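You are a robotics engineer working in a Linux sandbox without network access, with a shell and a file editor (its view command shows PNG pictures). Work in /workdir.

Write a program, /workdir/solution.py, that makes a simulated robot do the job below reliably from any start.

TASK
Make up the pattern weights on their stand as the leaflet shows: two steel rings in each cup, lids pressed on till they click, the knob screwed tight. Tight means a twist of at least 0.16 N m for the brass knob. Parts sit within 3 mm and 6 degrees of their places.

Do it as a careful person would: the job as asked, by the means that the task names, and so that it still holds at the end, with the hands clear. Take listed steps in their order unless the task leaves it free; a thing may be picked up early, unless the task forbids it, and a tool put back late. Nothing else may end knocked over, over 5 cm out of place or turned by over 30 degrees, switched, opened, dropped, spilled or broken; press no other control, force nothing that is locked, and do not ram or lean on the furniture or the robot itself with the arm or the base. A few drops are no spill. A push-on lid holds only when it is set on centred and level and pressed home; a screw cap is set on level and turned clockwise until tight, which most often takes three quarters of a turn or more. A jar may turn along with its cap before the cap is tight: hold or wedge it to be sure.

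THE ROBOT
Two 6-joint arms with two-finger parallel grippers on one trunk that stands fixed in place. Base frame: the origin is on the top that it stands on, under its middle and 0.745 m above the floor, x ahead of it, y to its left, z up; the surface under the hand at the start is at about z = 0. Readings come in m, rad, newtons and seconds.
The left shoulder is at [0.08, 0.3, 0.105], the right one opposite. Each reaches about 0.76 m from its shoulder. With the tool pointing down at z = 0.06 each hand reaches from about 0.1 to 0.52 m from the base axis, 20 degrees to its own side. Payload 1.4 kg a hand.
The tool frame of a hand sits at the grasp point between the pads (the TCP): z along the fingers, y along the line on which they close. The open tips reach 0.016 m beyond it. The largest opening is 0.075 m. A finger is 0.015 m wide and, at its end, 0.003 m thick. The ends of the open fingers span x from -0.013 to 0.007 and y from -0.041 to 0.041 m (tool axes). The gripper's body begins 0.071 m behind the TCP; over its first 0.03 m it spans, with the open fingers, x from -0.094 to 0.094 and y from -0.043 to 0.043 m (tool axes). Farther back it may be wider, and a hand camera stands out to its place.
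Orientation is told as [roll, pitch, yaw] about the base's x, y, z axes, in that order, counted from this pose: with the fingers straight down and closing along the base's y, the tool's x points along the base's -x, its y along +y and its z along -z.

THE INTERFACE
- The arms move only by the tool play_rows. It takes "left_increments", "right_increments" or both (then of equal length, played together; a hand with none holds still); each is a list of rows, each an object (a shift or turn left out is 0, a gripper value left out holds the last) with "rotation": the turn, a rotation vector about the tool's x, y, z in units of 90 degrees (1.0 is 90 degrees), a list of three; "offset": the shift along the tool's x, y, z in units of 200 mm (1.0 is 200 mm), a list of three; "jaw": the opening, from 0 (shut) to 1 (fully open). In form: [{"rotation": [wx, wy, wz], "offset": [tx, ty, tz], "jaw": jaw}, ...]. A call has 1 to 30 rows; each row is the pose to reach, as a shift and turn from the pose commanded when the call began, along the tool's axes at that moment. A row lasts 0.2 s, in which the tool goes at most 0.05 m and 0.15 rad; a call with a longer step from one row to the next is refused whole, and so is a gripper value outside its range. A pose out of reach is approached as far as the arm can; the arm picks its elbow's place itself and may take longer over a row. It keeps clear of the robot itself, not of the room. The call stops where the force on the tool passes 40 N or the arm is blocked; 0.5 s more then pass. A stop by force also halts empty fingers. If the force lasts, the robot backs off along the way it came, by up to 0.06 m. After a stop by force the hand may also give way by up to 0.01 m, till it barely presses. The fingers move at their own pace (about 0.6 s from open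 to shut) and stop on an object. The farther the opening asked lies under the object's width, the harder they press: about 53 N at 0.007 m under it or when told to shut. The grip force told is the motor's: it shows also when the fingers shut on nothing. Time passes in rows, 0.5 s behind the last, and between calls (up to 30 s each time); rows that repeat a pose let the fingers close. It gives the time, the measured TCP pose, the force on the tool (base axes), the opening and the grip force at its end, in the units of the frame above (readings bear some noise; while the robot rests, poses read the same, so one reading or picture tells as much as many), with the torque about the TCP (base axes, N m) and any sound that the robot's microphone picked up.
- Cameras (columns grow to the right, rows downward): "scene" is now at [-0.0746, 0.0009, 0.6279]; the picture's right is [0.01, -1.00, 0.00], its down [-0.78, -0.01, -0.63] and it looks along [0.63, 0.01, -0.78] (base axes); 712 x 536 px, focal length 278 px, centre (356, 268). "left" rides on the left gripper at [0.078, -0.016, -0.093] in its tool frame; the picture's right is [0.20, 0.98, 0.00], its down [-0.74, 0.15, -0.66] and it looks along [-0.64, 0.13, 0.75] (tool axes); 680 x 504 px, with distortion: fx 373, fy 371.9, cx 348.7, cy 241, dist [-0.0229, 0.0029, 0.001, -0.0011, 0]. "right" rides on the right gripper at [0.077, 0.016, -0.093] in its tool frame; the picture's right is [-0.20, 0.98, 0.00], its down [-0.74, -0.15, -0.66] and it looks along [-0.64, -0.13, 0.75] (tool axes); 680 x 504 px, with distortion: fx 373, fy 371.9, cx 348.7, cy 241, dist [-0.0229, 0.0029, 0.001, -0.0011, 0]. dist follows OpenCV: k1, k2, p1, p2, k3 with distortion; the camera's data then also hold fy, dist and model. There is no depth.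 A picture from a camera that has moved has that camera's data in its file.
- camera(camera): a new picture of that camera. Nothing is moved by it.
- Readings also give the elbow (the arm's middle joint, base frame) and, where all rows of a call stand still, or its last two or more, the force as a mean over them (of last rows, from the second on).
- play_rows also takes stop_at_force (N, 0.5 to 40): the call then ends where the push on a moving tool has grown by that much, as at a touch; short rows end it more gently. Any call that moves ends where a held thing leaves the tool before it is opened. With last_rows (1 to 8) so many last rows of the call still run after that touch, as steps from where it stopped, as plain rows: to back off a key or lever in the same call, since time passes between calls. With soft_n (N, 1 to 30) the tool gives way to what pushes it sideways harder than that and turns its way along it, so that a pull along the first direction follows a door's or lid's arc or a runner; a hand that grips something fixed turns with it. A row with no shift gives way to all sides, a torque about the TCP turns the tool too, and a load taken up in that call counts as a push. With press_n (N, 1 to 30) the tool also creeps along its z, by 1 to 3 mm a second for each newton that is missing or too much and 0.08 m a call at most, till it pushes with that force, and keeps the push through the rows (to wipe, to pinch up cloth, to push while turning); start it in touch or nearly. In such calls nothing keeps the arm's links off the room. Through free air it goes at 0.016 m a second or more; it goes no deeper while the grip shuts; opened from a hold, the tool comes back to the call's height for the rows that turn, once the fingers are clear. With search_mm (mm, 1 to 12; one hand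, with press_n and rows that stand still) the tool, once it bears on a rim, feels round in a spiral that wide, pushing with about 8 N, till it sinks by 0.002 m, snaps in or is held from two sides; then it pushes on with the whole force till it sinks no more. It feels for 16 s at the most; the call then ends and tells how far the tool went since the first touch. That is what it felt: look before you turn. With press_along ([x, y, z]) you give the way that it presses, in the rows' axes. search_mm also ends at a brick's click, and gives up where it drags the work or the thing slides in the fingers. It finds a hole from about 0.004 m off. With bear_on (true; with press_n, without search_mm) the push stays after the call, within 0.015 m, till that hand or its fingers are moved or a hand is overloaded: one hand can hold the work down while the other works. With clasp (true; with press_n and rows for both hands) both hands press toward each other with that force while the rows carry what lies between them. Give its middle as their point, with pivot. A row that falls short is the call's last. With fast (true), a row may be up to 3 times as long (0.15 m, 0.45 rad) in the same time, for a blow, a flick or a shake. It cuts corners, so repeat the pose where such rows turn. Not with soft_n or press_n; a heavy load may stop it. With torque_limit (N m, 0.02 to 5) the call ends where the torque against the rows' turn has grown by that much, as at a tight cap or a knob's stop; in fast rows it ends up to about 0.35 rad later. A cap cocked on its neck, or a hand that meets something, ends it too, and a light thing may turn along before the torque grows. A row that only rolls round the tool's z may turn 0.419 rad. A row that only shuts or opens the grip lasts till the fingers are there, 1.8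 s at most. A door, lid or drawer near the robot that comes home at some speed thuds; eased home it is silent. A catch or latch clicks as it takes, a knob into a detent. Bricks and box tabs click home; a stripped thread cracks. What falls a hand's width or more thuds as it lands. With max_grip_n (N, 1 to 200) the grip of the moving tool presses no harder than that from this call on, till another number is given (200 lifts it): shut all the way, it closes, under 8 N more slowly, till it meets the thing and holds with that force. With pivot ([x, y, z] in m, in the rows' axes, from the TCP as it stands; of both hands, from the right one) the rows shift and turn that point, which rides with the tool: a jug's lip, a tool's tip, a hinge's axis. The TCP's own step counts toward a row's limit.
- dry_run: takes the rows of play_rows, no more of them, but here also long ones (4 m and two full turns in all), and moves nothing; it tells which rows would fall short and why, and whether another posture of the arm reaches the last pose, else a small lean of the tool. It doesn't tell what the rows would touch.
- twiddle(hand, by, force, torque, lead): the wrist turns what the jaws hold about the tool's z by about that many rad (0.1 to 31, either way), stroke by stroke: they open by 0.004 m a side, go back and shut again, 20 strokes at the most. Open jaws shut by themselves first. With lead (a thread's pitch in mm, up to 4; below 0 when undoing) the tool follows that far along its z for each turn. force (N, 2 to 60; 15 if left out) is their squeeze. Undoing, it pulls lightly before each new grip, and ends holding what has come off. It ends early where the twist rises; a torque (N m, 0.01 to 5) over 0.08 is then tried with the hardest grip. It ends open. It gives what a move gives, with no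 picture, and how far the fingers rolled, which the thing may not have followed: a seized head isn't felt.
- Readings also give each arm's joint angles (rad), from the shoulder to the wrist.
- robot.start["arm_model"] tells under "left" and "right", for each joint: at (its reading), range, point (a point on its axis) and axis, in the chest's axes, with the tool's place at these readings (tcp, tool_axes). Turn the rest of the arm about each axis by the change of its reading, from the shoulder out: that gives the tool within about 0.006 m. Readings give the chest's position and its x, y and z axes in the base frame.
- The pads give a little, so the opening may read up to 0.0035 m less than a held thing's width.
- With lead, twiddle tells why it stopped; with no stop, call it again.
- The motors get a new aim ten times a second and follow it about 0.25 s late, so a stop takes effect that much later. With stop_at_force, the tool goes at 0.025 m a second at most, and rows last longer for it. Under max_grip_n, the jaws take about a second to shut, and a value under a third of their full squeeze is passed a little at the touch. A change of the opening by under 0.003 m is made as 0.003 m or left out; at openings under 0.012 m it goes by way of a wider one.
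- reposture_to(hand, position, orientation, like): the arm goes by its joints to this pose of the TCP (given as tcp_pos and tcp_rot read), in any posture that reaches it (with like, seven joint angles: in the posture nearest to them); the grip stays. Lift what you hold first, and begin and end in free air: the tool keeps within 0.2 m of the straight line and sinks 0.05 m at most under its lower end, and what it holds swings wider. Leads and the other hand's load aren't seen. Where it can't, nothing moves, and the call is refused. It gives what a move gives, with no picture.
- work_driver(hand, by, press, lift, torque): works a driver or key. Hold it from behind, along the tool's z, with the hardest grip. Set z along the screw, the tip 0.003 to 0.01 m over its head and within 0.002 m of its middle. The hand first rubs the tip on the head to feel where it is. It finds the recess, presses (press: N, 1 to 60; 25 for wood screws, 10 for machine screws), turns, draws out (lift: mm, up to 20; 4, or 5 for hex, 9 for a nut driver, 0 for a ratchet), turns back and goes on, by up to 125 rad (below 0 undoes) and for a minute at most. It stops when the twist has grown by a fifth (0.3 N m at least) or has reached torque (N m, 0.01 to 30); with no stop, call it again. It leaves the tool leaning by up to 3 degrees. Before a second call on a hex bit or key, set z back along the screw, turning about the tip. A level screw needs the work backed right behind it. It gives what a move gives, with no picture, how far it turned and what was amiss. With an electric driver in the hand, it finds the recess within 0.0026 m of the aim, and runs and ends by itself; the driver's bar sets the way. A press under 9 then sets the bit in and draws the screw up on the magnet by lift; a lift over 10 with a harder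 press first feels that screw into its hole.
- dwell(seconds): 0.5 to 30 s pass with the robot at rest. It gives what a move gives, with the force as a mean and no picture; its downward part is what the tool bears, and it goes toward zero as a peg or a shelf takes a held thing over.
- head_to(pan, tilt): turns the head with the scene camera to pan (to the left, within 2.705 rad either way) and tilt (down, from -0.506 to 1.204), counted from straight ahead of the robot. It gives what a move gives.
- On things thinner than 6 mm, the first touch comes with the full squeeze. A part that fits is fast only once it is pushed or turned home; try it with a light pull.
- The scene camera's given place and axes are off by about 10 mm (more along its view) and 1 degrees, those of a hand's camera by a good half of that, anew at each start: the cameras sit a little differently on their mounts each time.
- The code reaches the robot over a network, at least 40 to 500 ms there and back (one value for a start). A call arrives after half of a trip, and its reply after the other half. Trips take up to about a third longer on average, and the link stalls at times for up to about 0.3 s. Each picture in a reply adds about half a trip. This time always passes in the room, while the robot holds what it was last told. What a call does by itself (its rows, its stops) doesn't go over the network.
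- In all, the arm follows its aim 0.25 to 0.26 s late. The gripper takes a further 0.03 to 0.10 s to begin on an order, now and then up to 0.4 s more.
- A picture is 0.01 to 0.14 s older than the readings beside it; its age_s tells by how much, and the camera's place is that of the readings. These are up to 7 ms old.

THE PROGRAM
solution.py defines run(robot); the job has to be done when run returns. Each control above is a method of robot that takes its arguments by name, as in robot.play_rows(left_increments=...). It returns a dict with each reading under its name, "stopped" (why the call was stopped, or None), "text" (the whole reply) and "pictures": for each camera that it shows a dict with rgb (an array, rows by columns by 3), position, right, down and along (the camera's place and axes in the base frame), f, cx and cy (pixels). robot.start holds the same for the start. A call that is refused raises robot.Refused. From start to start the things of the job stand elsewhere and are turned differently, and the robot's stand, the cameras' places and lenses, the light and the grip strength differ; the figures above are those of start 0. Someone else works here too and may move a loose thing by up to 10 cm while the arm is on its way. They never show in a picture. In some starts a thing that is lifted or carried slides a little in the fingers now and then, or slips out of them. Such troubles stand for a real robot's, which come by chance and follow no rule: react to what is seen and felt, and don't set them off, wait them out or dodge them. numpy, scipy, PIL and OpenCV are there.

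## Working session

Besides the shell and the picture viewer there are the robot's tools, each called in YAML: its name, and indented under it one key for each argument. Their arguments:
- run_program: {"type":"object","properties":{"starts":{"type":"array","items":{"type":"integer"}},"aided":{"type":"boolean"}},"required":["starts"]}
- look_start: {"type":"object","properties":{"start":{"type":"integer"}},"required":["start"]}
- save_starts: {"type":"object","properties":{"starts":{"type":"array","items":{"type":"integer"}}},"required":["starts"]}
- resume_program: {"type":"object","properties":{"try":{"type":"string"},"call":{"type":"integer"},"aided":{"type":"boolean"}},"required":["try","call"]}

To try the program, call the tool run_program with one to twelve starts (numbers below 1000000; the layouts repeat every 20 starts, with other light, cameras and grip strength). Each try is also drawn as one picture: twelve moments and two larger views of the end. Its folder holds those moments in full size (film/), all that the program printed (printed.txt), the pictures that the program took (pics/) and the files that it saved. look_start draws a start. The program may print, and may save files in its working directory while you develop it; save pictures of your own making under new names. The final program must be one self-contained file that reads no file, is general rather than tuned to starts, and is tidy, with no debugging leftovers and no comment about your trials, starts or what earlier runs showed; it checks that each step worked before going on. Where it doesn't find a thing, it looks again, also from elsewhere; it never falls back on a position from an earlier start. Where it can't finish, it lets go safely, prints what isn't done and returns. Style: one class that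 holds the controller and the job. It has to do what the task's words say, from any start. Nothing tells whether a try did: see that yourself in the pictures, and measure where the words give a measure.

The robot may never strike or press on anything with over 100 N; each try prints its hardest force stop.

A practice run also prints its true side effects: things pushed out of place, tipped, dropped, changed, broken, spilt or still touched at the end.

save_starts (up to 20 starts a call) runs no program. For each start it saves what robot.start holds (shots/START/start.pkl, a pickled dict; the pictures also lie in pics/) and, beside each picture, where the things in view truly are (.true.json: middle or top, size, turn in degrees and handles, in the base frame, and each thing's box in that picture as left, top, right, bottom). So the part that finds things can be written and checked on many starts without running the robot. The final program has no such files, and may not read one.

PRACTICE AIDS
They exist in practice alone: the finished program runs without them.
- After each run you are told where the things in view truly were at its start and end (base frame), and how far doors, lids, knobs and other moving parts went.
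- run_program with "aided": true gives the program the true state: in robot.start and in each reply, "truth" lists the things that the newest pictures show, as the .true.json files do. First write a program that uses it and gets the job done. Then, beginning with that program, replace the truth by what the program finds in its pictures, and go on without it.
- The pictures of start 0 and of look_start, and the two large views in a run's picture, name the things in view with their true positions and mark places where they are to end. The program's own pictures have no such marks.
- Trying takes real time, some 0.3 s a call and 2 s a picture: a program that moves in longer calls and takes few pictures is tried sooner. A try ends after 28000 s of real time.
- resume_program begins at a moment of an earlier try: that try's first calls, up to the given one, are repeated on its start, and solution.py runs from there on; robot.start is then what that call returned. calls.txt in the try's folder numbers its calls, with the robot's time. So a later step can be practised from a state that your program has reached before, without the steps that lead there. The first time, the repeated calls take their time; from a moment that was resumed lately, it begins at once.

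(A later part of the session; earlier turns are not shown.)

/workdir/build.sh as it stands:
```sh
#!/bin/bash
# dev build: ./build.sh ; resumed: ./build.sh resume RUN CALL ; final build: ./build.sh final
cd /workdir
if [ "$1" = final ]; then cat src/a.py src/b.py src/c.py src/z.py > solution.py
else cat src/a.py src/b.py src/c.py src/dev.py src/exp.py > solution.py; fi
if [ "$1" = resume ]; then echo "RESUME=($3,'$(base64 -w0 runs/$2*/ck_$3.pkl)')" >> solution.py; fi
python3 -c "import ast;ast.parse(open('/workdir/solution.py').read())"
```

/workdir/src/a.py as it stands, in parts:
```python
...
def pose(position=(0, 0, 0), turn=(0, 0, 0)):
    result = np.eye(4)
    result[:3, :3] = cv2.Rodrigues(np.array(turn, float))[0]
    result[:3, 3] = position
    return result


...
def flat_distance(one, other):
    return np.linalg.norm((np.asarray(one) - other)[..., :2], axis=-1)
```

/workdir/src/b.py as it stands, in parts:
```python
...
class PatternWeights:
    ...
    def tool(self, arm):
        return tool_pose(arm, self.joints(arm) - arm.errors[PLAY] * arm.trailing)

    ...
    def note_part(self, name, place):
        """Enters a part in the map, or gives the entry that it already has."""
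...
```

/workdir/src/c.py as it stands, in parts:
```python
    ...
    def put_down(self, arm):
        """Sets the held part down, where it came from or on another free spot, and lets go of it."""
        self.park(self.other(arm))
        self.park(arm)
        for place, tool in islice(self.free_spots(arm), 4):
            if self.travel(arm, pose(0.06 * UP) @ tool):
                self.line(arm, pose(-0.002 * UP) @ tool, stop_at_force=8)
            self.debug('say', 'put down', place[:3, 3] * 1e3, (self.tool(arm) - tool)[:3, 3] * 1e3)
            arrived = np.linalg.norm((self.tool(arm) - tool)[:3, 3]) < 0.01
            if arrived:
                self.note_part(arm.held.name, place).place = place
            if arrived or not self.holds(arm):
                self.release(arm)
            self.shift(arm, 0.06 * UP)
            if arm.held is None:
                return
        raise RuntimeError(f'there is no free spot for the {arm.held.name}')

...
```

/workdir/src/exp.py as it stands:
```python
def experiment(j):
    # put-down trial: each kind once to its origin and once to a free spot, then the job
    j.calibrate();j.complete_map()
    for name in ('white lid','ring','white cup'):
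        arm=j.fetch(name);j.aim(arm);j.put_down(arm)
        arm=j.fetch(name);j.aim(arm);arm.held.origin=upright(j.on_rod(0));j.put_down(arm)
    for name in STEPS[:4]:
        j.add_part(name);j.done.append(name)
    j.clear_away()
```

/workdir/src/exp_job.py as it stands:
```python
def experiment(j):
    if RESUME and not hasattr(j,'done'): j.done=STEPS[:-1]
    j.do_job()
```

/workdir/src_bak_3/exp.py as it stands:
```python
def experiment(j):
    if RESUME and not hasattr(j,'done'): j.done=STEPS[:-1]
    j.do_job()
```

```bash
cd /workdir; for s in 7 15 16 19; do echo "== $s"; grep -E "put down|FAILED|fetch|seek|touch|  !|~" runs/046_start$s/log.txt | cut -c1-200 | head -34; done
```

```text
== 7
[45]    fetch white lid left [392.7 278.3   5. ] 0.62 -3
[77]    put down [392.5 279.    6.8] [ 0.1  2.3 -0.6]
[79]    fetch white lid left [392.5 279.    6.8] 0.62 -3
[105]    put down [210.   8.   0.] [ 2.3 -3.7  4.5]
[107]    fetch ring right [ 299.4 -197.4    5. ] 0.7 23
[136]    put down [ 299.3 -197.     5.9] [3.6 1.4 0.7]
[138]    fetch ring right [ 299.3 -197.     5.9] 0.76 23
[165]    put down [ 226. -104.    0.] [4.3 5.8 2.9]
[167]    fetch white cup left [288.2 191.5   5. ] 0.85 -3
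[197]    put down [287.3 190.5   7.5] [ 1.3 -1.3 -1.4]
[199]    fetch white cup left [287.3 190.5   7.5] 0.85 -3
[224]    put down [322. 504.   0.] [-1.   1.9 -1.8]
[226]    fetch white cup left [322. 504.   0.] 0.76 38
[260]    fetch ring right [ 226. -104.    0.] 0.7 50
[297]    fetch ring right [ 301.  -269.5    5. ] 0.7 -11
[328]    fetch white lid left [210.   8.   0.] 0.7 -63
[368]   touch [-0.5 -0.5 12.2] [0.4, 0.3, 0.5]
[369]   ! play_rows {'fast': True} None ['heard: snap']
[369]   touch [ 1.6 -1.3  6.8] [-1.2, -0.1, -0.9]
== 15
[47]    fetch white lid left [400.  365.3   5. ] 0.62 -2
[72]    put down [398.5 366.1   7.4] [ 2.6  0.  -1. ]
[74]    fetch white lid left [398.5 366.1   7.4] 0.62 -1
[102]    put down [226.   8.   0.] [ 7.7 -3.   4.6]
[104]    fetch ring right [ 271.1 -145.5    5. ] 0.7 36
[136]    put down [ 270.  -144.8    7. ] [1.1 2.4 1.6]
[138]    fetch ring right [ 270.  -144.8    7. ] 0.76 36
[166]    put down [162.  88.   0.] [0.5 8.1 8.7]
[170]    put down [178. -72.   0.] [ 3.2 11.8  7.2]
[174]    put down [178. 104.   0.] [3.7 7.3 6.6]
[178]    put down [162. 104.   0.] [1.4 8.1 7.4]
         ~~~~~~~~~~^^^
    arm=j.fetch(name);j.aim(arm);arm.held.origin=upright(j.on_rod(0));j.put_down(arm)
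                                                                      ~~~~~~~~~~^^^^^
== 16
[46]    fetch white lid left [401.4 228.7   5. ] 0.62 -18
[77]    put down [400.3 229.1   7.5] [-3.3  1.6 -0.4]
[79]    fetch white lid left [400.3 229.1   7.5] 0.62 -18
[113]   ! play_rows {'stop_at_force': 8} stopped in row 5 (left hand): the force on the tool changed by as much as was asked; the commanded pose now lies on the row's line, as far along as the tool go
[113]    put down [242.  24.   0.] [ 1.5 -0.1  4.4]
[115]    fetch ring right [ 319.5 -228.7    5. ] 0.7 15
[133]   ! play_rows {} stopped in row 5 (right hand): the held thing left the tool; the commanded pose is now the measured one []
[133]    TAKE FAILED 0.0084
[137]    seek ring [ 318.4 -229.2    5.7] 31 [ 314. -226.   16.] [ 346. -122.   16.] [ 444. -124.   16.]
[142]    fetch ring right [ 301.4 -372.     5.3] 0.76 -26
[168]   ! play_rows {'stop_at_force': 8} stopped in row 6 (right hand): the force on the tool changed by as much as was asked; the commanded pose now lies on the row's line, as far along as the tool g
[168]    put down [ 300.1 -372.     5.8] [ 6.7 -0.7  0.7]
[170]    fetch ring right [ 300.1 -372.     5.8] 0.76 -26
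[196]    put down [242. -72.   0.] [7.5 5.5 2.3]
[198]    fetch white cup left [278. 171.   5.] 0.85 -17
[228]    put down [276.2 169.9   9. ] [ 2.7  1.7 -0.5]
[230]    fetch white cup left [276.2 169.9   9. ] 0.85 -18
[262]    put down [162. -40.   0.] [ 4.2 -3.7  3.4]
[264]    fetch white cup left [162. -40.   0.] 0.76 -73
[300]    fetch ring right [242. -72.   0.] 0.7 51
[331]    fetch ring right [ 310.5 -300.6    5. ] 0.7 -9
[367]    fetch white lid left [242.  24.   0.] 0.7 -57
[373]    TAKE FAILED 0.0699
[377]    seek white lid [242.  24.   0.] 32 [200.  42.  16.] [352.  26.  16.] [342. -56.  16.]
[383]    fetch white lid left [194.6  43.3   3.6] 0.76 -56
[421]   touch [ 0.7  0.1 13.1] [0.3, -0.2, 1.0]
[422]   ! play_rows {'fast': True} None ['heard: snap']
[422]   touch [ 1.5 -1.8  4.6] [-0.3, 0.3, -0.6]
== 19
[40]    fetch white lid left [425.  293.8   5. ] 0.62 -1
[66]    put down [424.5 295.2   7. ] [ 1.5  0.9 -1.5]
[68]    fetch white lid left [424.5 295.2   7. ] 0.62 -1
[94]    put down [242.  24.   0.] [ 0.5 -2.5  3.8]
[96]    fetch ring right [ 291.4 -205.8    5. ] 0.7 13
[129]    put down [ 290.4 -206.1    6.8] [3.3 2.1 0.4]
[131]    fetch ring right [ 290.4 -206.1    6.8] 0.76 13
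[158]    put down [162. -24.   0.] [-0.6  6.6  4. ]
[160]    fetch white cup left [323.3 203.3   5. ] 0.85 -1
[190]    put down [323.  203.1   6.7] [-0.3 -0.5 -2.7]
[192]    fetch white cup left [323.  203.1   6.7] 0.85 -1
[219]    put down [322. 504.   0.] [2.  0.4 0.9]
[221]    fetch white cup left [322. 504.   0.] 0.76 38
[248]    fetch ring right [162. -24.   0.] 0.7 70
[284]    fetch ring right [ 292.2 -278.2    5. ] 0.7 -13
[318]    fetch white lid left [242.  24.   0.] 0.7 -57
[359]   touch [ 0.8 -1.5 13. ] [0.5, -0.3, -0.4]
[360]   ! play_rows {'fast': True} None ['heard: snap']
[360]   touch [ 2.  -1.7  7.4] [-1.9, 0.5, -1.1]
```

```bash
cd /workdir; python3 - <<'E'
c=open('src/c.py').read()
c=c.replace('''            arrived = np.linalg.norm((self.tool(arm) - tool)[:3, 3]) < 0.01
            if arrived:
                self.note_part(arm.held.name, place).place = place
''','''            miss = (self.tool(arm) - tool)[:3, 3]
            arrived = flat_distance(miss, 0) < 0.02 and miss[2] < 0.012
            if arrived:
                self.note_part(arm.held.name, place).place = pose(miss) @ place
''')
open('src/c.py','w').write(c)
E
cp src/exp_job.py src/exp.py; ./build.sh
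cat > tools/sum.py <<'E'
import sys,glob,re
# short account of the runs of a batch: events in the dev log
for d in sorted(glob.glob(f'/workdir/runs/{sys.argv[1]}_*'),key=lambda p:int(p.split('start')[1])):
    try: L=open(d+'/log.txt').read().split('\n')
    except FileNotFoundError: continue
    ev=[]
    for l in L:
        n=l.split(']')[0][1:]
        for k in ('TAKE FAILED','MOUNT FAILED','wiggle','square','seek ','put down','REFUSED','pop','thud','crack','left the tool','blocked','out of reach','~force','Traceback'):
            if k in l: ev.append(f'{n}:{k.strip()}')
        if 'snap' in l and 'fast' not in l: ev.append(f'{n}:slow snap')
    print(d.split('/')[-1],' '.join(ev[:int(sys.argv[2]) if len(sys.argv)>2 else 22]))
E
python3 tools/sum.py 045
```

```text
045_start0 
045_start3 65:wiggle 350:TAKE FAILED 353:seek 578:left the tool
045_start7 90:left the tool 90:TAKE FAILED 94:seek 319:MOUNT FAILED 331:MOUNT FAILED 342:MOUNT FAILED
045_start8 582:left the tool
045_start10 
045_start11 423:wiggle 557:left the tool
045_start12 100:wiggle 111:TAKE FAILED 114:seek 142:wiggle 183:square 326:wiggle 335:square 349:square 360:square 501:slow snap
045_start14 183:left the tool 183:TAKE FAILED 187:seek 271:left the tool 271:TAKE FAILED 275:seek
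```

run_program:
  starts: [15,16,17,18,19,7,24,26,29,33]
  aided: true

```text
start 15: the program ran to its end; ended at 1651 s after 594 calls; force stops 0; side effects: none; picture: runs/047_start15/film.png
truly, at the start (base frame, m): weight stand middle [0.378, 0.081, 0.083], turned -93.0 degrees; weight cup middle [0.298, 0.271, 0.018], turned -91.0 degrees; steel ring middle [0.272, -0.144, 0.009], turned -71.0 degrees; steel ring middle [0.362, -0.113, 0.009], turned -71.0 degrees; weight cup middle [0.302, 0.455, 0.018], turned -91.0 degrees; steel ring middle [0.295, -0.212, 0.009], turned -71.0 degrees; steel ring middle [0.385, -0.182, 0.009], turned -71.0 degrees; weight cup middle [0.3, 0.363, 0.018], turned -91.0 degrees; steel ring middle [0.319, -0.281, 0.009], turned -71.0 degrees; steel ring middle [0.409, -0.25, 0.009], turned -71.0 degrees; ring pincushion middle [0.431, -0.315, 0.018], turned -71.0 degrees; weight lid middle [0.4, 0.362, 0.012], turned -91.0 degrees; weight lid middle [0.398, 0.27, 0.012], turned -91.0 degrees; weight lid middle [0.402, 0.454, 0.012], turned -91.0 degrees; brass knob middle [0.341, -0.346, 0.015], turned -71.0 degrees; cup tray middle [0.35, 0.363, 0.007], turned -91.0 degrees
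truly, at the end (base frame, m): weight stand middle [0.378, 0.081, 0.083], turned -93.0 degrees; weight cup middle [0.378, 0.082, 0.037], turned -153.0 degrees; weight cup middle [0.377, 0.081, 0.072], turned 147.0 degrees; weight cup middle [0.378, 0.081, 0.106], turned 147.0 degrees; ring pincushion middle [0.378, 0.081, 0.14], turned -7.0 degrees; weight lid middle [0.378, 0.082, 0.052], turned -152.0 degrees; weight lid middle [0.377, 0.081, 0.086], turned -153.0 degrees; weight lid middle [0.378, 0.081, 0.121], turned -153.0 degrees; brass knob middle [0.378, 0.081, 0.165], turned -12.0 degrees; cup tray middle [0.35, 0.363, 0.007], turned -91.0 degrees; ring tray middle [0.353, -0.227, 0.007], turned -71.0 degrees

start 16: the program ran to its end; ended at 1657 s after 610 calls; force stops 0; side effects: none; picture: runs/047_start16/film.png
truly, at the start (base frame, m): weight stand middle [0.392, -0.048, 0.083], turned -92.0 degrees; weight cup middle [0.277, 0.17, 0.018], turned -107.0 degrees; steel ring middle [0.321, -0.227, 0.009], turned -97.0 degrees; steel ring middle [0.416, -0.239, 0.009], turned -97.0 degrees; weight cup middle [0.331, 0.345, 0.018], turned -107.0 degrees; steel ring middle [0.313, -0.299, 0.009], turned -97.0 degrees; steel ring middle [0.407, -0.31, 0.009], turned -97.0 degrees; weight cup middle [0.304, 0.257, 0.018], turned -107.0 degrees; steel ring middle [0.304, -0.37, 0.009], turned -97.0 degrees; steel ring middle [0.398, -0.382, 0.009], turned -97.0 degrees; ring pincushion middle [0.39, -0.45, 0.018], turned -97.0 degrees; weight lid middle [0.4, 0.228, 0.012], turned -107.0 degrees; weight lid middle [0.373, 0.14, 0.012], turned -107.0 degrees; weight lid middle [0.427, 0.316, 0.012], turned -107.0 degrees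; brass knob middle [0.295, -0.439, 0.015], turned -97.0 degrees; cup tray middle [0.352, 0.243, 0.007], turned -107.0 degrees
truly, at the end (base frame, m): weight stand middle [0.392, -0.048, 0.083], turned -92.0 degrees; weight cup middle [0.393, -0.048, 0.037], turned -151.0 degrees; weight cup middle [0.393, -0.048, 0.072], turned -151.0 degrees; weight cup middle [0.392, -0.049, 0.106], turned 149.0 degrees; ring pincushion middle [0.392, -0.048, 0.14], turned -35.0 degrees; weight lid middle [0.393, -0.048, 0.052], turned 149.0 degrees; weight lid middle [0.393, -0.048, 0.086], turned -152.0 degrees; weight lid middle [0.392, -0.049, 0.121], turned -150.0 degrees; brass knob middle [0.392, -0.048, 0.165], turned -29.0 degrees; ring tray middle [0.358, -0.338, 0.007], turned -97.0 degrees; cup tray middle [0.352, 0.243, 0.007], turned -107.0 degrees

start 17: the program ran to its end; ended at 1741 s after 574 calls; force stops 0; side effects: none; picture: runs/047_start17/film.png
truly, at the start (base frame, m): weight stand middle [0.338, 0.038, 0.083], turned -100.0 degrees; weight cup middle [0.267, 0.246, 0.018], turned -81.0 degrees; steel ring middle [0.271, -0.152, 0.009], turned -97.0 degrees; steel ring middle [0.366, -0.164, 0.009], turned -97.0 degrees; steel ring middle [0.263, -0.224, 0.009], turned -97.0 degrees; steel ring middle [0.357, -0.235, 0.009], turned -97.0 degrees; weight cup middle [0.252, 0.337, 0.018], turned -81.0 degrees; steel ring middle [0.254, -0.295, 0.009], turned -97.0 degrees; steel ring middle [0.348, -0.307, 0.009], turned -97.0 degrees; ring pincushion middle [0.34, -0.375, 0.018], turned -97.0 degrees; weight lid middle [0.35, 0.353, 0.012], turned -81.0 degrees; weight lid middle [0.366, 0.262, 0.012], turned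 -81.0 degrees; weight lid middle [0.335, 0.444, 0.012], turned -81.0 degrees; brass knob middle [0.246, -0.364, 0.015], turned -97.0 degrees; cup tray middle [0.301, 0.345, 0.007], turned -81.0 degrees; ring tray middle [0.308, -0.263, 0.007], turned -97.0 degrees
truly, at the end (base frame, m): weight stand middle [0.338, 0.038, 0.083], turned -100.0 degrees; weight cup middle [0.337, 0.038, 0.037], turned 140.0 degrees; weight cup middle [0.338, 0.039, 0.072], turned 140.0 degrees; weight cup middle [0.337, 0.038, 0.106], turned -100.0 degrees; ring pincushion middle [0.338, 0.038, 0.14], turned -30.0 degrees; weight lid middle [0.337, 0.038, 0.052], turned -160.0 degrees; weight lid middle [0.338, 0.039, 0.086], turned -160.0 degrees; weight lid middle [0.337, 0.038, 0.121], turned -160.0 degrees; brass knob middle [0.338, 0.038, 0.165], turned 11.0 degrees; cup tray middle [0.301, 0.345, 0.007], turned -81.0 degrees; ring tray middle [0.308, -0.263, 0.007], turned -97.0 degrees
Not done: knob (the knob did not come tight).

start 18: the program ran to its end; ended at 1804 s after 597 calls; force stops 0; side effects: none; picture: runs/047_start18/film.png
truly, at the start (base frame, m): weight stand middle [0.389, 0.074, 0.083], turned -53.0 degrees; weight cup middle [0.279, 0.291, 0.018], turned -97.0 degrees; steel ring middle [0.286, -0.142, 0.009], turned -83.0 degrees; steel ring middle [0.38, -0.13, 0.009], turned -83.0 degrees; weight cup middle [0.3, 0.474, 0.018], turned -97.0 degrees; steel ring middle [0.295, -0.214, 0.009], turned -83.0 degrees; steel ring middle [0.389, -0.201, 0.009], turned -83.0 degrees; weight cup middle [0.29, 0.382, 0.018], turned -97.0 degrees; steel ring middle [0.304, -0.285, 0.009], turned -83.0 degrees; steel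 ring middle [0.399, -0.273, 0.009], turned -83.0 degrees; ring pincushion middle [0.407, -0.341, 0.018], turned -83.0 degrees; weight lid middle [0.389, 0.371, 0.012], turned -97.0 degrees; weight lid middle [0.378, 0.279, 0.012], turned -97.0 degrees; weight lid middle [0.399, 0.462, 0.012], turned -97.0 degrees; brass knob middle [0.313, -0.353, 0.015], turned -83.0 degrees; ring tray middle [0.349, -0.24, 0.007], turned -83.0 degrees
truly, at the end (base frame, m): weight stand middle [0.389, 0.074, 0.083], turned -53.0 degrees; weight cup middle [0.39, 0.075, 0.037], turned -173.0 degrees; weight cup middle [0.389, 0.074, 0.072], turned -173.0 degrees; weight cup middle [0.389, 0.075, 0.106], turned -113.0 degrees; ring pincushion middle [0.39, 0.074, 0.14], turned -27.0 degrees; weight lid middle [0.39, 0.075, 0.052], turned -173.0 degrees; weight lid middle [0.389, 0.074, 0.086], turned -113.0 degrees; weight lid middle [0.389, 0.075, 0.121], turned -173.0 degrees; brass knob middle [0.389, 0.074, 0.165], turned -13.0 degrees; cup tray middle [0.339, 0.376, 0.007], turned -97.0 degrees; ring tray middle [0.349, -0.24, 0.007], turned -83.0 degrees

start 19: the program ran to its end; ended at 1871 s after 594 calls; force stops 0; side effects: none; picture: runs/047_start19/film.png
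truly, at the start (base frame, m): weight stand middle [0.383, -0.03, 0.083], turned -113.0 degrees; weight cup middle [0.324, 0.202, 0.018], turned -91.0 degrees; steel ring middle [0.294, -0.205, 0.009], turned -90.0 degrees; steel ring middle [0.389, -0.205, 0.009], turned -90.0 degrees; weight cup middle [0.326, 0.386, 0.018], turned -91.0 degrees; steel ring middle [0.294, -0.277, 0.009], turned -90.0 degrees; steel ring middle [0.389, -0.277, 0.009], turned -90.0 degrees; weight cup middle [0.325, 0.294, 0.018], turned -91.0 degrees; steel ring middle [0.295, -0.349, 0.009], turned -90.0 degrees; steel ring middle [0.39, -0.349, 0.009], turned -90.0 degrees; ring pincushion middle [0.39, -0.418, 0.018], turned -90.0 degrees; weight lid middle [0.425, 0.293, 0.012], turned -91.0 degrees; weight lid middle [0.424, 0.201, 0.012], turned -91.0 degrees; weight lid middle [0.426, 0.385, 0.012], turned -91.0 degrees; brass knob middle [0.295, -0.418, 0.015], turned -90.0 degrees; cup tray middle [0.375, 0.293, 0.007], turned -91.0 degrees
truly, at the end (base frame, m): weight stand middle [0.383, -0.03, 0.083], turned -113.0 degrees; weight cup middle [0.383, -0.03, 0.037], turned -111.0 degrees; weight cup middle [0.383, -0.029, 0.072], turned -113.0 degrees; weight cup middle [0.383, -0.029, 0.106], turned -113.0 degrees; ring pincushion middle [0.382, -0.03, 0.14], turned -30.0 degrees; weight lid middle [0.383, -0.03, 0.052], turned -111.0 degrees; weight lid middle [0.383, -0.029, 0.086], turned -113.0 degrees; weight lid middle [0.383, -0.029, 0.121], turned -113.0 degrees; brass knob middle [0.383, -0.03, 0.165], turned -23.0 degrees; ring tray middle [0.345, -0.31, 0.007], turned -90.0 degrees; cup tray middle [0.375, 0.293, 0.007], turned -91.0 degrees

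start 7: the program ran to its end; ended at 1579 s after 591 calls; force stops 0; side effects: none; picture: runs/047_start7/film.png
truly, at the start (base frame, m): weight stand middle [0.36, -0.006, 0.083], turned -84.0 degrees; weight cup middle [0.289, 0.191, 0.018], turned -93.0 degrees; steel ring middle [0.3, -0.196, 0.009], turned -89.0 degrees; steel ring middle [0.395, -0.194, 0.009], turned -89.0 degrees; weight cup middle [0.299, 0.375, 0.018], turned -93.0 degrees; steel ring middle [0.301, -0.268, 0.009], turned -89.0 degrees; steel ring middle [0.396, -0.266, 0.009], turned -89.0 degrees; weight cup middle [0.294, 0.283, 0.018], turned -93.0 degrees; steel ring middle [0.303, -0.34, 0.009], turned -89.0 degrees; steel ring middle [0.398, -0.338, 0.009], turned -89.0 degrees; ring pincushion middle [0.399, -0.407, 0.018], turned -89.0 degrees; weight lid middle [0.394, 0.277, 0.012], turned -93.0 degrees; weight lid middle [0.389, 0.185, 0.012], turned -93.0 degrees; weight lid middle [0.399, 0.369, 0.012], turned -93.0 degrees; brass knob middle [0.304, -0.409, 0.015], turned -89.0 degrees; cup tray middle [0.344, 0.28, 0.007], turned -93.0 degrees
truly, at the end (base frame, m): weight stand middle [0.36, -0.006, 0.083], turned -84.0 degrees; weight cup middle [0.36, -0.006, 0.037], turned -143.0 degrees; weight cup middle [0.359, -0.006, 0.072], turned 156.0 degrees; weight cup middle [0.359, -0.005, 0.106], turned -84.0 degrees; ring pincushion middle [0.36, -0.006, 0.14], turned -27.0 degrees; weight lid middle [0.36, -0.006, 0.052], turned -143.0 degrees; weight lid middle [0.359, -0.006, 0.086], turned -144.0 degrees; weight lid middle [0.359, -0.005, 0.121], turned -144.0 degrees; brass knob middle [0.36, -0.006, 0.165], turned -64.0 degrees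; cup tray middle [0.344, 0.28, 0.007], turned -93.0 degrees; ring tray middle [0.353, -0.299, 0.007], turned -89.0 degrees

start 24: the program ran to its end; ended at 2618 s after 924 calls; force stops 0; side effects: none; picture: runs/047_start24/film.png
truly, at the start (base frame, m): weight stand middle [0.359, 0.072, 0.083], turned -91.0 degrees; weight cup middle [0.279, 0.299, 0.018], turned -105.0 degrees; steel ring middle [0.29, -0.105, 0.009], turned -88.0 degrees; steel ring middle [0.385, -0.102, 0.009], turned -88.0 degrees; weight cup middle [0.326, 0.477, 0.018], turned -105.0 degrees; steel ring middle [0.293, -0.177, 0.009], turned -88.0 degrees; steel ring middle [0.388, -0.174, 0.009], turned -88.0 degrees; weight cup middle [0.302, 0.388, 0.018], turned -105.0 degrees; steel ring middle [0.295, -0.249, 0.009], turned -88.0 degrees; steel ring middle [0.39, -0.246, 0.009], turned -88.0 degrees; ring pincushion middle [0.393, -0.315, 0.018], turned -88.0 degrees; weight lid middle [0.399, 0.363, 0.012], turned -105.0 degrees; weight lid middle [0.376, 0.274, 0.012], turned -105.0 degrees; weight lid middle [0.423, 0.452, 0.012], turned -105.0 degrees; brass knob middle [0.298, -0.318, 0.015], turned -88.0 degrees; cup tray middle [0.351, 0.375, 0.007], turned -105.0 degrees
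truly, at the end (base frame, m): weight stand middle [0.359, 0.072, 0.083], turned -91.0 degrees; weight cup middle [0.36, 0.071, 0.037], turned 150.0 degrees; weight cup middle [0.36, 0.072, 0.072], turned 150.0 degrees; weight cup middle [0.359, 0.072, 0.106], turned 150.0 degrees; ring pincushion middle [0.359, 0.072, 0.14], turned -34.0 degrees; weight lid middle [0.36, 0.071, 0.052], turned 150.0 degrees; weight lid middle [0.36, 0.072, 0.086], turned -150.0 degrees; weight lid middle [0.359, 0.072, 0.121], turned 149.0 degrees; brass knob middle [0.268, -0.179, 0.018], turned -6.0 degrees; cup tray middle [0.351, 0.375, 0.007], turned -105.0 degrees; ring tray middle [0.344, -0.208, 0.007], turned -88.0 degrees
Not done: knob (the knob would not go onto the rod).

start 26: the program ran to its end; ended at 1501 s after 564 calls; force stops 0; side effects: none; picture: runs/047_start26/film.png
truly, at the start (base frame, m): weight stand middle [0.248, -0.024, 0.083], turned -94.0 degrees; weight cup middle [0.198, 0.165, 0.018], turned -94.0 degrees; steel ring middle [0.234, -0.193, 0.009], turned -99.0 degrees; steel ring middle [0.328, -0.209, 0.009], turned -99.0 degrees; weight cup middle [0.212, 0.349, 0.018], turned -94.0 degrees; steel ring middle [0.223, -0.264, 0.009], turned -99.0 degrees; steel ring middle [0.317, -0.28, 0.009], turned -99.0 degrees; weight cup middle [0.205, 0.257, 0.018], turned -94.0 degrees; steel ring middle [0.211, -0.335, 0.009], turned -99.0 degrees; steel ring middle [0.305, -0.351, 0.009], turned -99.0 degrees; ring pincushion middle [0.294, -0.419, 0.018], turned -99.0 degrees; weight lid middle [0.305, 0.249, 0.012], turned -94.0 degrees; weight lid middle [0.298, 0.158, 0.012], turned -94.0 degrees; weight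 lid middle [0.312, 0.341, 0.012], turned -94.0 degrees; ring tray middle [0.267, -0.305, 0.007], turned -99.0 degrees; cup tray middle [0.255, 0.253, 0.007], turned -94.0 degrees
truly, at the end (base frame, m): weight stand middle [0.246, -0.026, 0.083], turned -97.0 degrees; weight cup middle [0.247, -0.025, 0.037], turned -157.0 degrees; weight cup middle [0.247, -0.025, 0.072], turned -96.0 degrees; weight cup middle [0.247, -0.025, 0.106], turned 143.0 degrees; ring pincushion middle [0.246, -0.025, 0.14], turned -20.0 degrees; weight lid middle [0.247, -0.025, 0.052], turned -156.0 degrees; weight lid middle [0.247, -0.025, 0.086], turned -157.0 degrees; weight lid middle [0.247, -0.025, 0.121], turned -157.0 degrees; brass knob middle [0.246, -0.026, 0.165], turned 36.0 degrees; ring tray middle [0.267, -0.305, 0.007], turned -99.0 degrees; cup tray middle [0.255, 0.253, 0.007], turned -94.0 degrees

start 29: the program ran to its end; ended at 1476 s after 557 calls; force stops 0; side effects: none; picture: runs/047_start29/film.png
truly, at the start (base frame, m): weight stand middle [0.34, -0.034, 0.083], turned -97.0 degrees; weight cup middle [0.272, 0.156, 0.018], turned -75.0 degrees; steel ring middle [0.264, -0.208, 0.009], turned -102.0 degrees; steel ring middle [0.357, -0.228, 0.009], turned -102.0 degrees; weight cup middle [0.224, 0.334, 0.018], turned -75.0 degrees; steel ring middle [0.25, -0.279, 0.009], turned -102.0 degrees; steel ring middle [0.343, -0.298, 0.009], turned -102.0 degrees; weight cup middle [0.248, 0.245, 0.018], turned -75.0 degrees; steel ring middle [0.235, -0.349, 0.009], turned -102.0 degrees; steel ring middle [0.328, -0.369, 0.009], turned -102.0 degrees; ring pincushion middle [0.314, -0.436, 0.018], turned -102.0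 degrees; weight lid middle [0.345, 0.271, 0.012], turned -75.0 degrees; weight lid middle [0.369, 0.182, 0.012], turned -75.0 degrees; weight lid middle [0.321, 0.36, 0.012], turned -75.0 degrees; cup tray middle [0.296, 0.258, 0.007], turned -75.0 degrees; ring tray middle [0.292, -0.321, 0.007], turned -102.0 degrees
truly, at the end (base frame, m): weight stand middle [0.339, -0.035, 0.083], turned -98.0 degrees; weight cup middle [0.339, -0.035, 0.037], turned -158.0 degrees; weight cup middle [0.339, -0.034, 0.072], turned 142.0 degrees; weight cup middle [0.339, -0.034, 0.106], turned -159.0 degrees; ring pincushion middle [0.339, -0.035, 0.14], turned -31.0 degrees; weight lid middle [0.339, -0.035, 0.052], turned -158.0 degrees; weight lid middle [0.339, -0.034, 0.086], turned -159.0 degrees; weight lid middle [0.339, -0.034, 0.121], turned -158.0 degrees; brass knob middle [0.339, -0.035, 0.165], turned 9.0 degrees; ring tray middle [0.293, -0.321, 0.007], turned -102.0 degrees; cup tray middle [0.296, 0.258, 0.007], turned -75.0 degrees

start 33: the program ran to its end; ended at 1844 s after 694 calls; force stops 0; side effects: none; picture: runs/047_start33/film.png
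truly, at the start (base frame, m): weight stand middle [0.341, 0.146, 0.083], turned -94.0 degrees; weight cup middle [0.302, 0.33, 0.018], turned -93.0 degrees; steel ring middle [0.32, -0.053, 0.009], turned -101.0 degrees; steel ring middle [0.414, -0.071, 0.009], turned -101.0 degrees; steel ring middle [0.307, -0.124, 0.009], turned -101.0 degrees; steel ring middle [0.4, -0.142, 0.009], turned -101.0 degrees; weight cup middle [0.307, 0.422, 0.018], turned -93.0 degrees; steel ring middle [0.293, -0.195, 0.009], turned -101.0 degrees; steel ring middle [0.387, -0.212, 0.009], turned -101.0 degrees; ring pincushion middle [0.374, -0.28, 0.018], turned -101.0 degrees; weight lid middle [0.407, 0.417, 0.012], turned -93.0 degrees; weight lid middle [0.402, 0.325, 0.012], turned -93.0 degrees; weight lid middle [0.411, 0.509, 0.012], turned -93.0 degrees; brass knob middle [0.281, -0.262, 0.015], turned -101.0 degrees; cup tray middle [0.357, 0.419, 0.007], turned -93.0 degrees; ring tray middle [0.35, -0.166, 0.007], turned -101.0 degrees
truly, at the end (base frame, m): weight stand middle [0.341, 0.146, 0.083], turned -94.0 degrees; weight cup middle [0.341, 0.146, 0.037], turned -154.0 degrees; weight cup middle [0.342, 0.146, 0.072], turned -154.0 degrees; weight cup middle [0.342, 0.146, 0.106], turned -95.0 degrees; ring pincushion middle [0.341, 0.146, 0.14], turned -46.0 degrees; weight lid middle [0.341, 0.146, 0.052], turned -154.0 degrees; weight lid middle [0.342, 0.146, 0.086], turned -94.0 degrees; weight lid middle [0.342, 0.146, 0.121], turned -155.0 degrees; brass knob middle [0.341, 0.146, 0.165], turned -3.0 degrees; cup tray middle [0.357, 0.419, 0.007], turned -93.0 degrees; ring tray middle [0.35, -0.165, 0.007], turned -101.0 degrees
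Not done: knob (the knob did not come tight).
```

```bash
cd /workdir; python3 tools/sum.py 047 12; for s in 17 33 26 29; do echo "== $s"; awk '/checkpoint knob run down/{f=1} f' runs/047_start$s/log.txt | grep -v '~play' | sed -e 's/ c37.*p14[02]:[-0-9]*//' -e 's/tighten //' -e 's/the commanded.*//' | cut -c1-130 | awk '/friction/ || NR>7' | head -22; done
```

```text
047_start7 74:wiggle 337:wiggle 487:left the tool 487:TAKE FAILED 491:seek 577:left the tool 582:left the tool
047_start15 49:TAKE FAILED 53:seek
047_start16 156:TAKE FAILED 160:seek 366:wiggle
047_start17 550:left the tool 553:left the tool 557:left the tool 561:left the tool 565:left the tool 569:left the tool
047_start18 
047_start19 71:thud 175:wiggle 584:left the tool
047_start24 49:seek 82:wiggle 516:left the tool 516:MOUNT FAILED 519:seek 534:TAKE FAILED 537:seek 592:TAKE FAILED 595:seek 648:TAKE FAILED 651:seek 721:MOUNT FAILED
047_start26 71:wiggle 209:wiggle 552:left the tool 556:left the tool
047_start29 549:left the tool
047_start33 174:wiggle 189:blocked 348:TAKE FAILED 351:seek 444:left the tool 444:TAKE FAILED 448:seek 666:left the tool 670:left the tool 674:left the tool 678:left the tool 683:left the tool
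== 17
[534]    friction [3. 2. 2. 3.]
[546]    h 3.3 tip [  2.2  -1.5 160.4]  Tz 0.04 o 0.0264 s83:-100 k165:44
[549]    h 55.5 tip [  5.4   3.9 160.9]  Tz 0.0 o 0.026 s83:-100 k165:12
[550]   ! play_rows {'fast': True} stopped in row 5 (right hand): the held thing left the tool; 
[553]   ! play_rows {'fast': True} stopped in row 7 (right hand): the held thing left the tool; 
[557]   ! play_rows {'fast': True} stopped in row 7 (right hand): the held thing left the tool; 
[561]   ! play_rows {'fast': True} stopped in row 7 (right hand): the held thing left the tool; 
[565]   ! play_rows {'fast': True} stopped in row 7 (right hand): the held thing left the tool; 
[569]   ! play_rows {'fast': True} stopped in row 7 (right hand): the held thing left the tool; 
[574] end 1740.3 1280.5750966072083
== 33
[646]    friction [0. 1. 6. 1.]
[659]    h 12.9 tip [  1.2  -0.8 162.5]  Tz 0.08 o 0.027 s83:-94 k165:96
[662]    h 55.7 tip [  1.7  -0.5 163. ]  Tz 0.03 o 0.027 s83:-94 k165:45
[663]    h 12.8 tip [ -0.8  -1.4 162.5]  Tz 0.13 o 0.0258 s83:-94 k165:11
[666]   ! play_rows {'fast': True} stopped in row 8 (right hand): the held thing left the tool; 
[670]   ! play_rows {'fast': True} stopped in row 7 (right hand): the held thing left the tool; 
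[674]   ! play_rows {'fast': True} stopped in row 7 (right hand): the held thing left the tool; 
[678]   ! play_rows {'fast': True} stopped in row 8 (right hand): the held thing left the tool; 
[682]    h 58.2 tip [  6.9   7.9 165.6]  Tz 0.32 o 0.0258 s83:-94 k165:-3
[683]   ! play_rows {'fast': True} stopped in row 3 (right hand): the held thing left the tool; 
[687]    h 83.2 tip [  1.7  -1.2 165.4]  Tz 0.17 o 0.027 s83:-94 k165:-3
[688]   ! play_rows {'fast': True} stopped in row 6 (right hand): the held thing left the tool; 
[694] end 1844.5 1332.1262068748474
== 26
[532]    friction [2. 0. 7. 0.]
[544]    h 3.3 tip [  2.   -1.6 161.9]  Tz 0.04 o 0.0269 s83:-94 k165:97
[547]    h 56.6 tip [  2.4   1.2 161.5]  Tz 0.13 o 0.0259 s83:-94 k165:53
[548]    h 5.3 tip [  6.5  -2.4 162.1]  Tz 0.28 o 0.0258 s83:-97 k165:36
[551]    h 84.0 tip [ -0.    4.4 162.4]  Tz 0.18 o 0.0264 s83:-97 k165:36
[552]   ! play_rows {'fast': True} stopped in row 5 (right hand): the held thing left the tool; 
[555]    h 83.3 tip [  0.2   4.  162.1]  Tz 0.2 o 0.0266 s83:-97 k165:36
[556]   ! play_rows {'fast': True} stopped in row 6 (right hand): the held thing left the tool; 
[559]    h 83.3 tip [  0.3   3.4 161.7]  Tz 0.2 o 0.0266 s83:-97 k165:36
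[560]    h 58.8 tip [  3.7   5.  161.8]  Tz 0.56 o 0.0262 s83:-97 k165:36
[564] checkpoint knob 1500.8
[564] end 1500.8 1136.1168711185455
== 29
[532]    friction [1. 2. 0. 1.]
[544]    h -5.7 tip [  1.2  -1.6 161.4]  Tz 0.09 o 0.0271 s83:-98 k165:47
[547]    h 48.7 tip [  3.2   2.5 162.1]  Tz 0.21 o 0.0259 s83:-98 k165:10
[548]    h 22.2 tip [  6.5   1.5 162.1]  Tz 0.22 o 0.0266 s83:-98 k165:9
[549]   ! play_rows {'fast': True} stopped in row 6 (right hand): the held thing left the tool; 
[552]    h 75.3 tip [  0.7   3.7 162.4]  Tz 0.61 o 0.0264 s83:-98 k165:9
[557] checkpoint knob 1476.0
[557] end 1476.0 1121.3439416885376
```

```bash
cd /workdir && ls && ls runs | tail -15 && wc -l src/*.py
```

```text
build.sh
my
pics
runs
shots
solution.py
src
src_bak_1
src_bak_2
src_bak_3
start0
tools
045_start8
046_start15
046_start16
046_start19
046_start7
047_start15
047_start16
047_start17
047_start18
047_start19
047_start24
047_start26
047_start29
047_start33
047_start7
  550 src/a.py
  460 src/b.py
  685 src/c.py
  107 src/dev.py
    3 src/exp.py
    3 src/exp_job.py
    4 src/z.py
 1812 total
```

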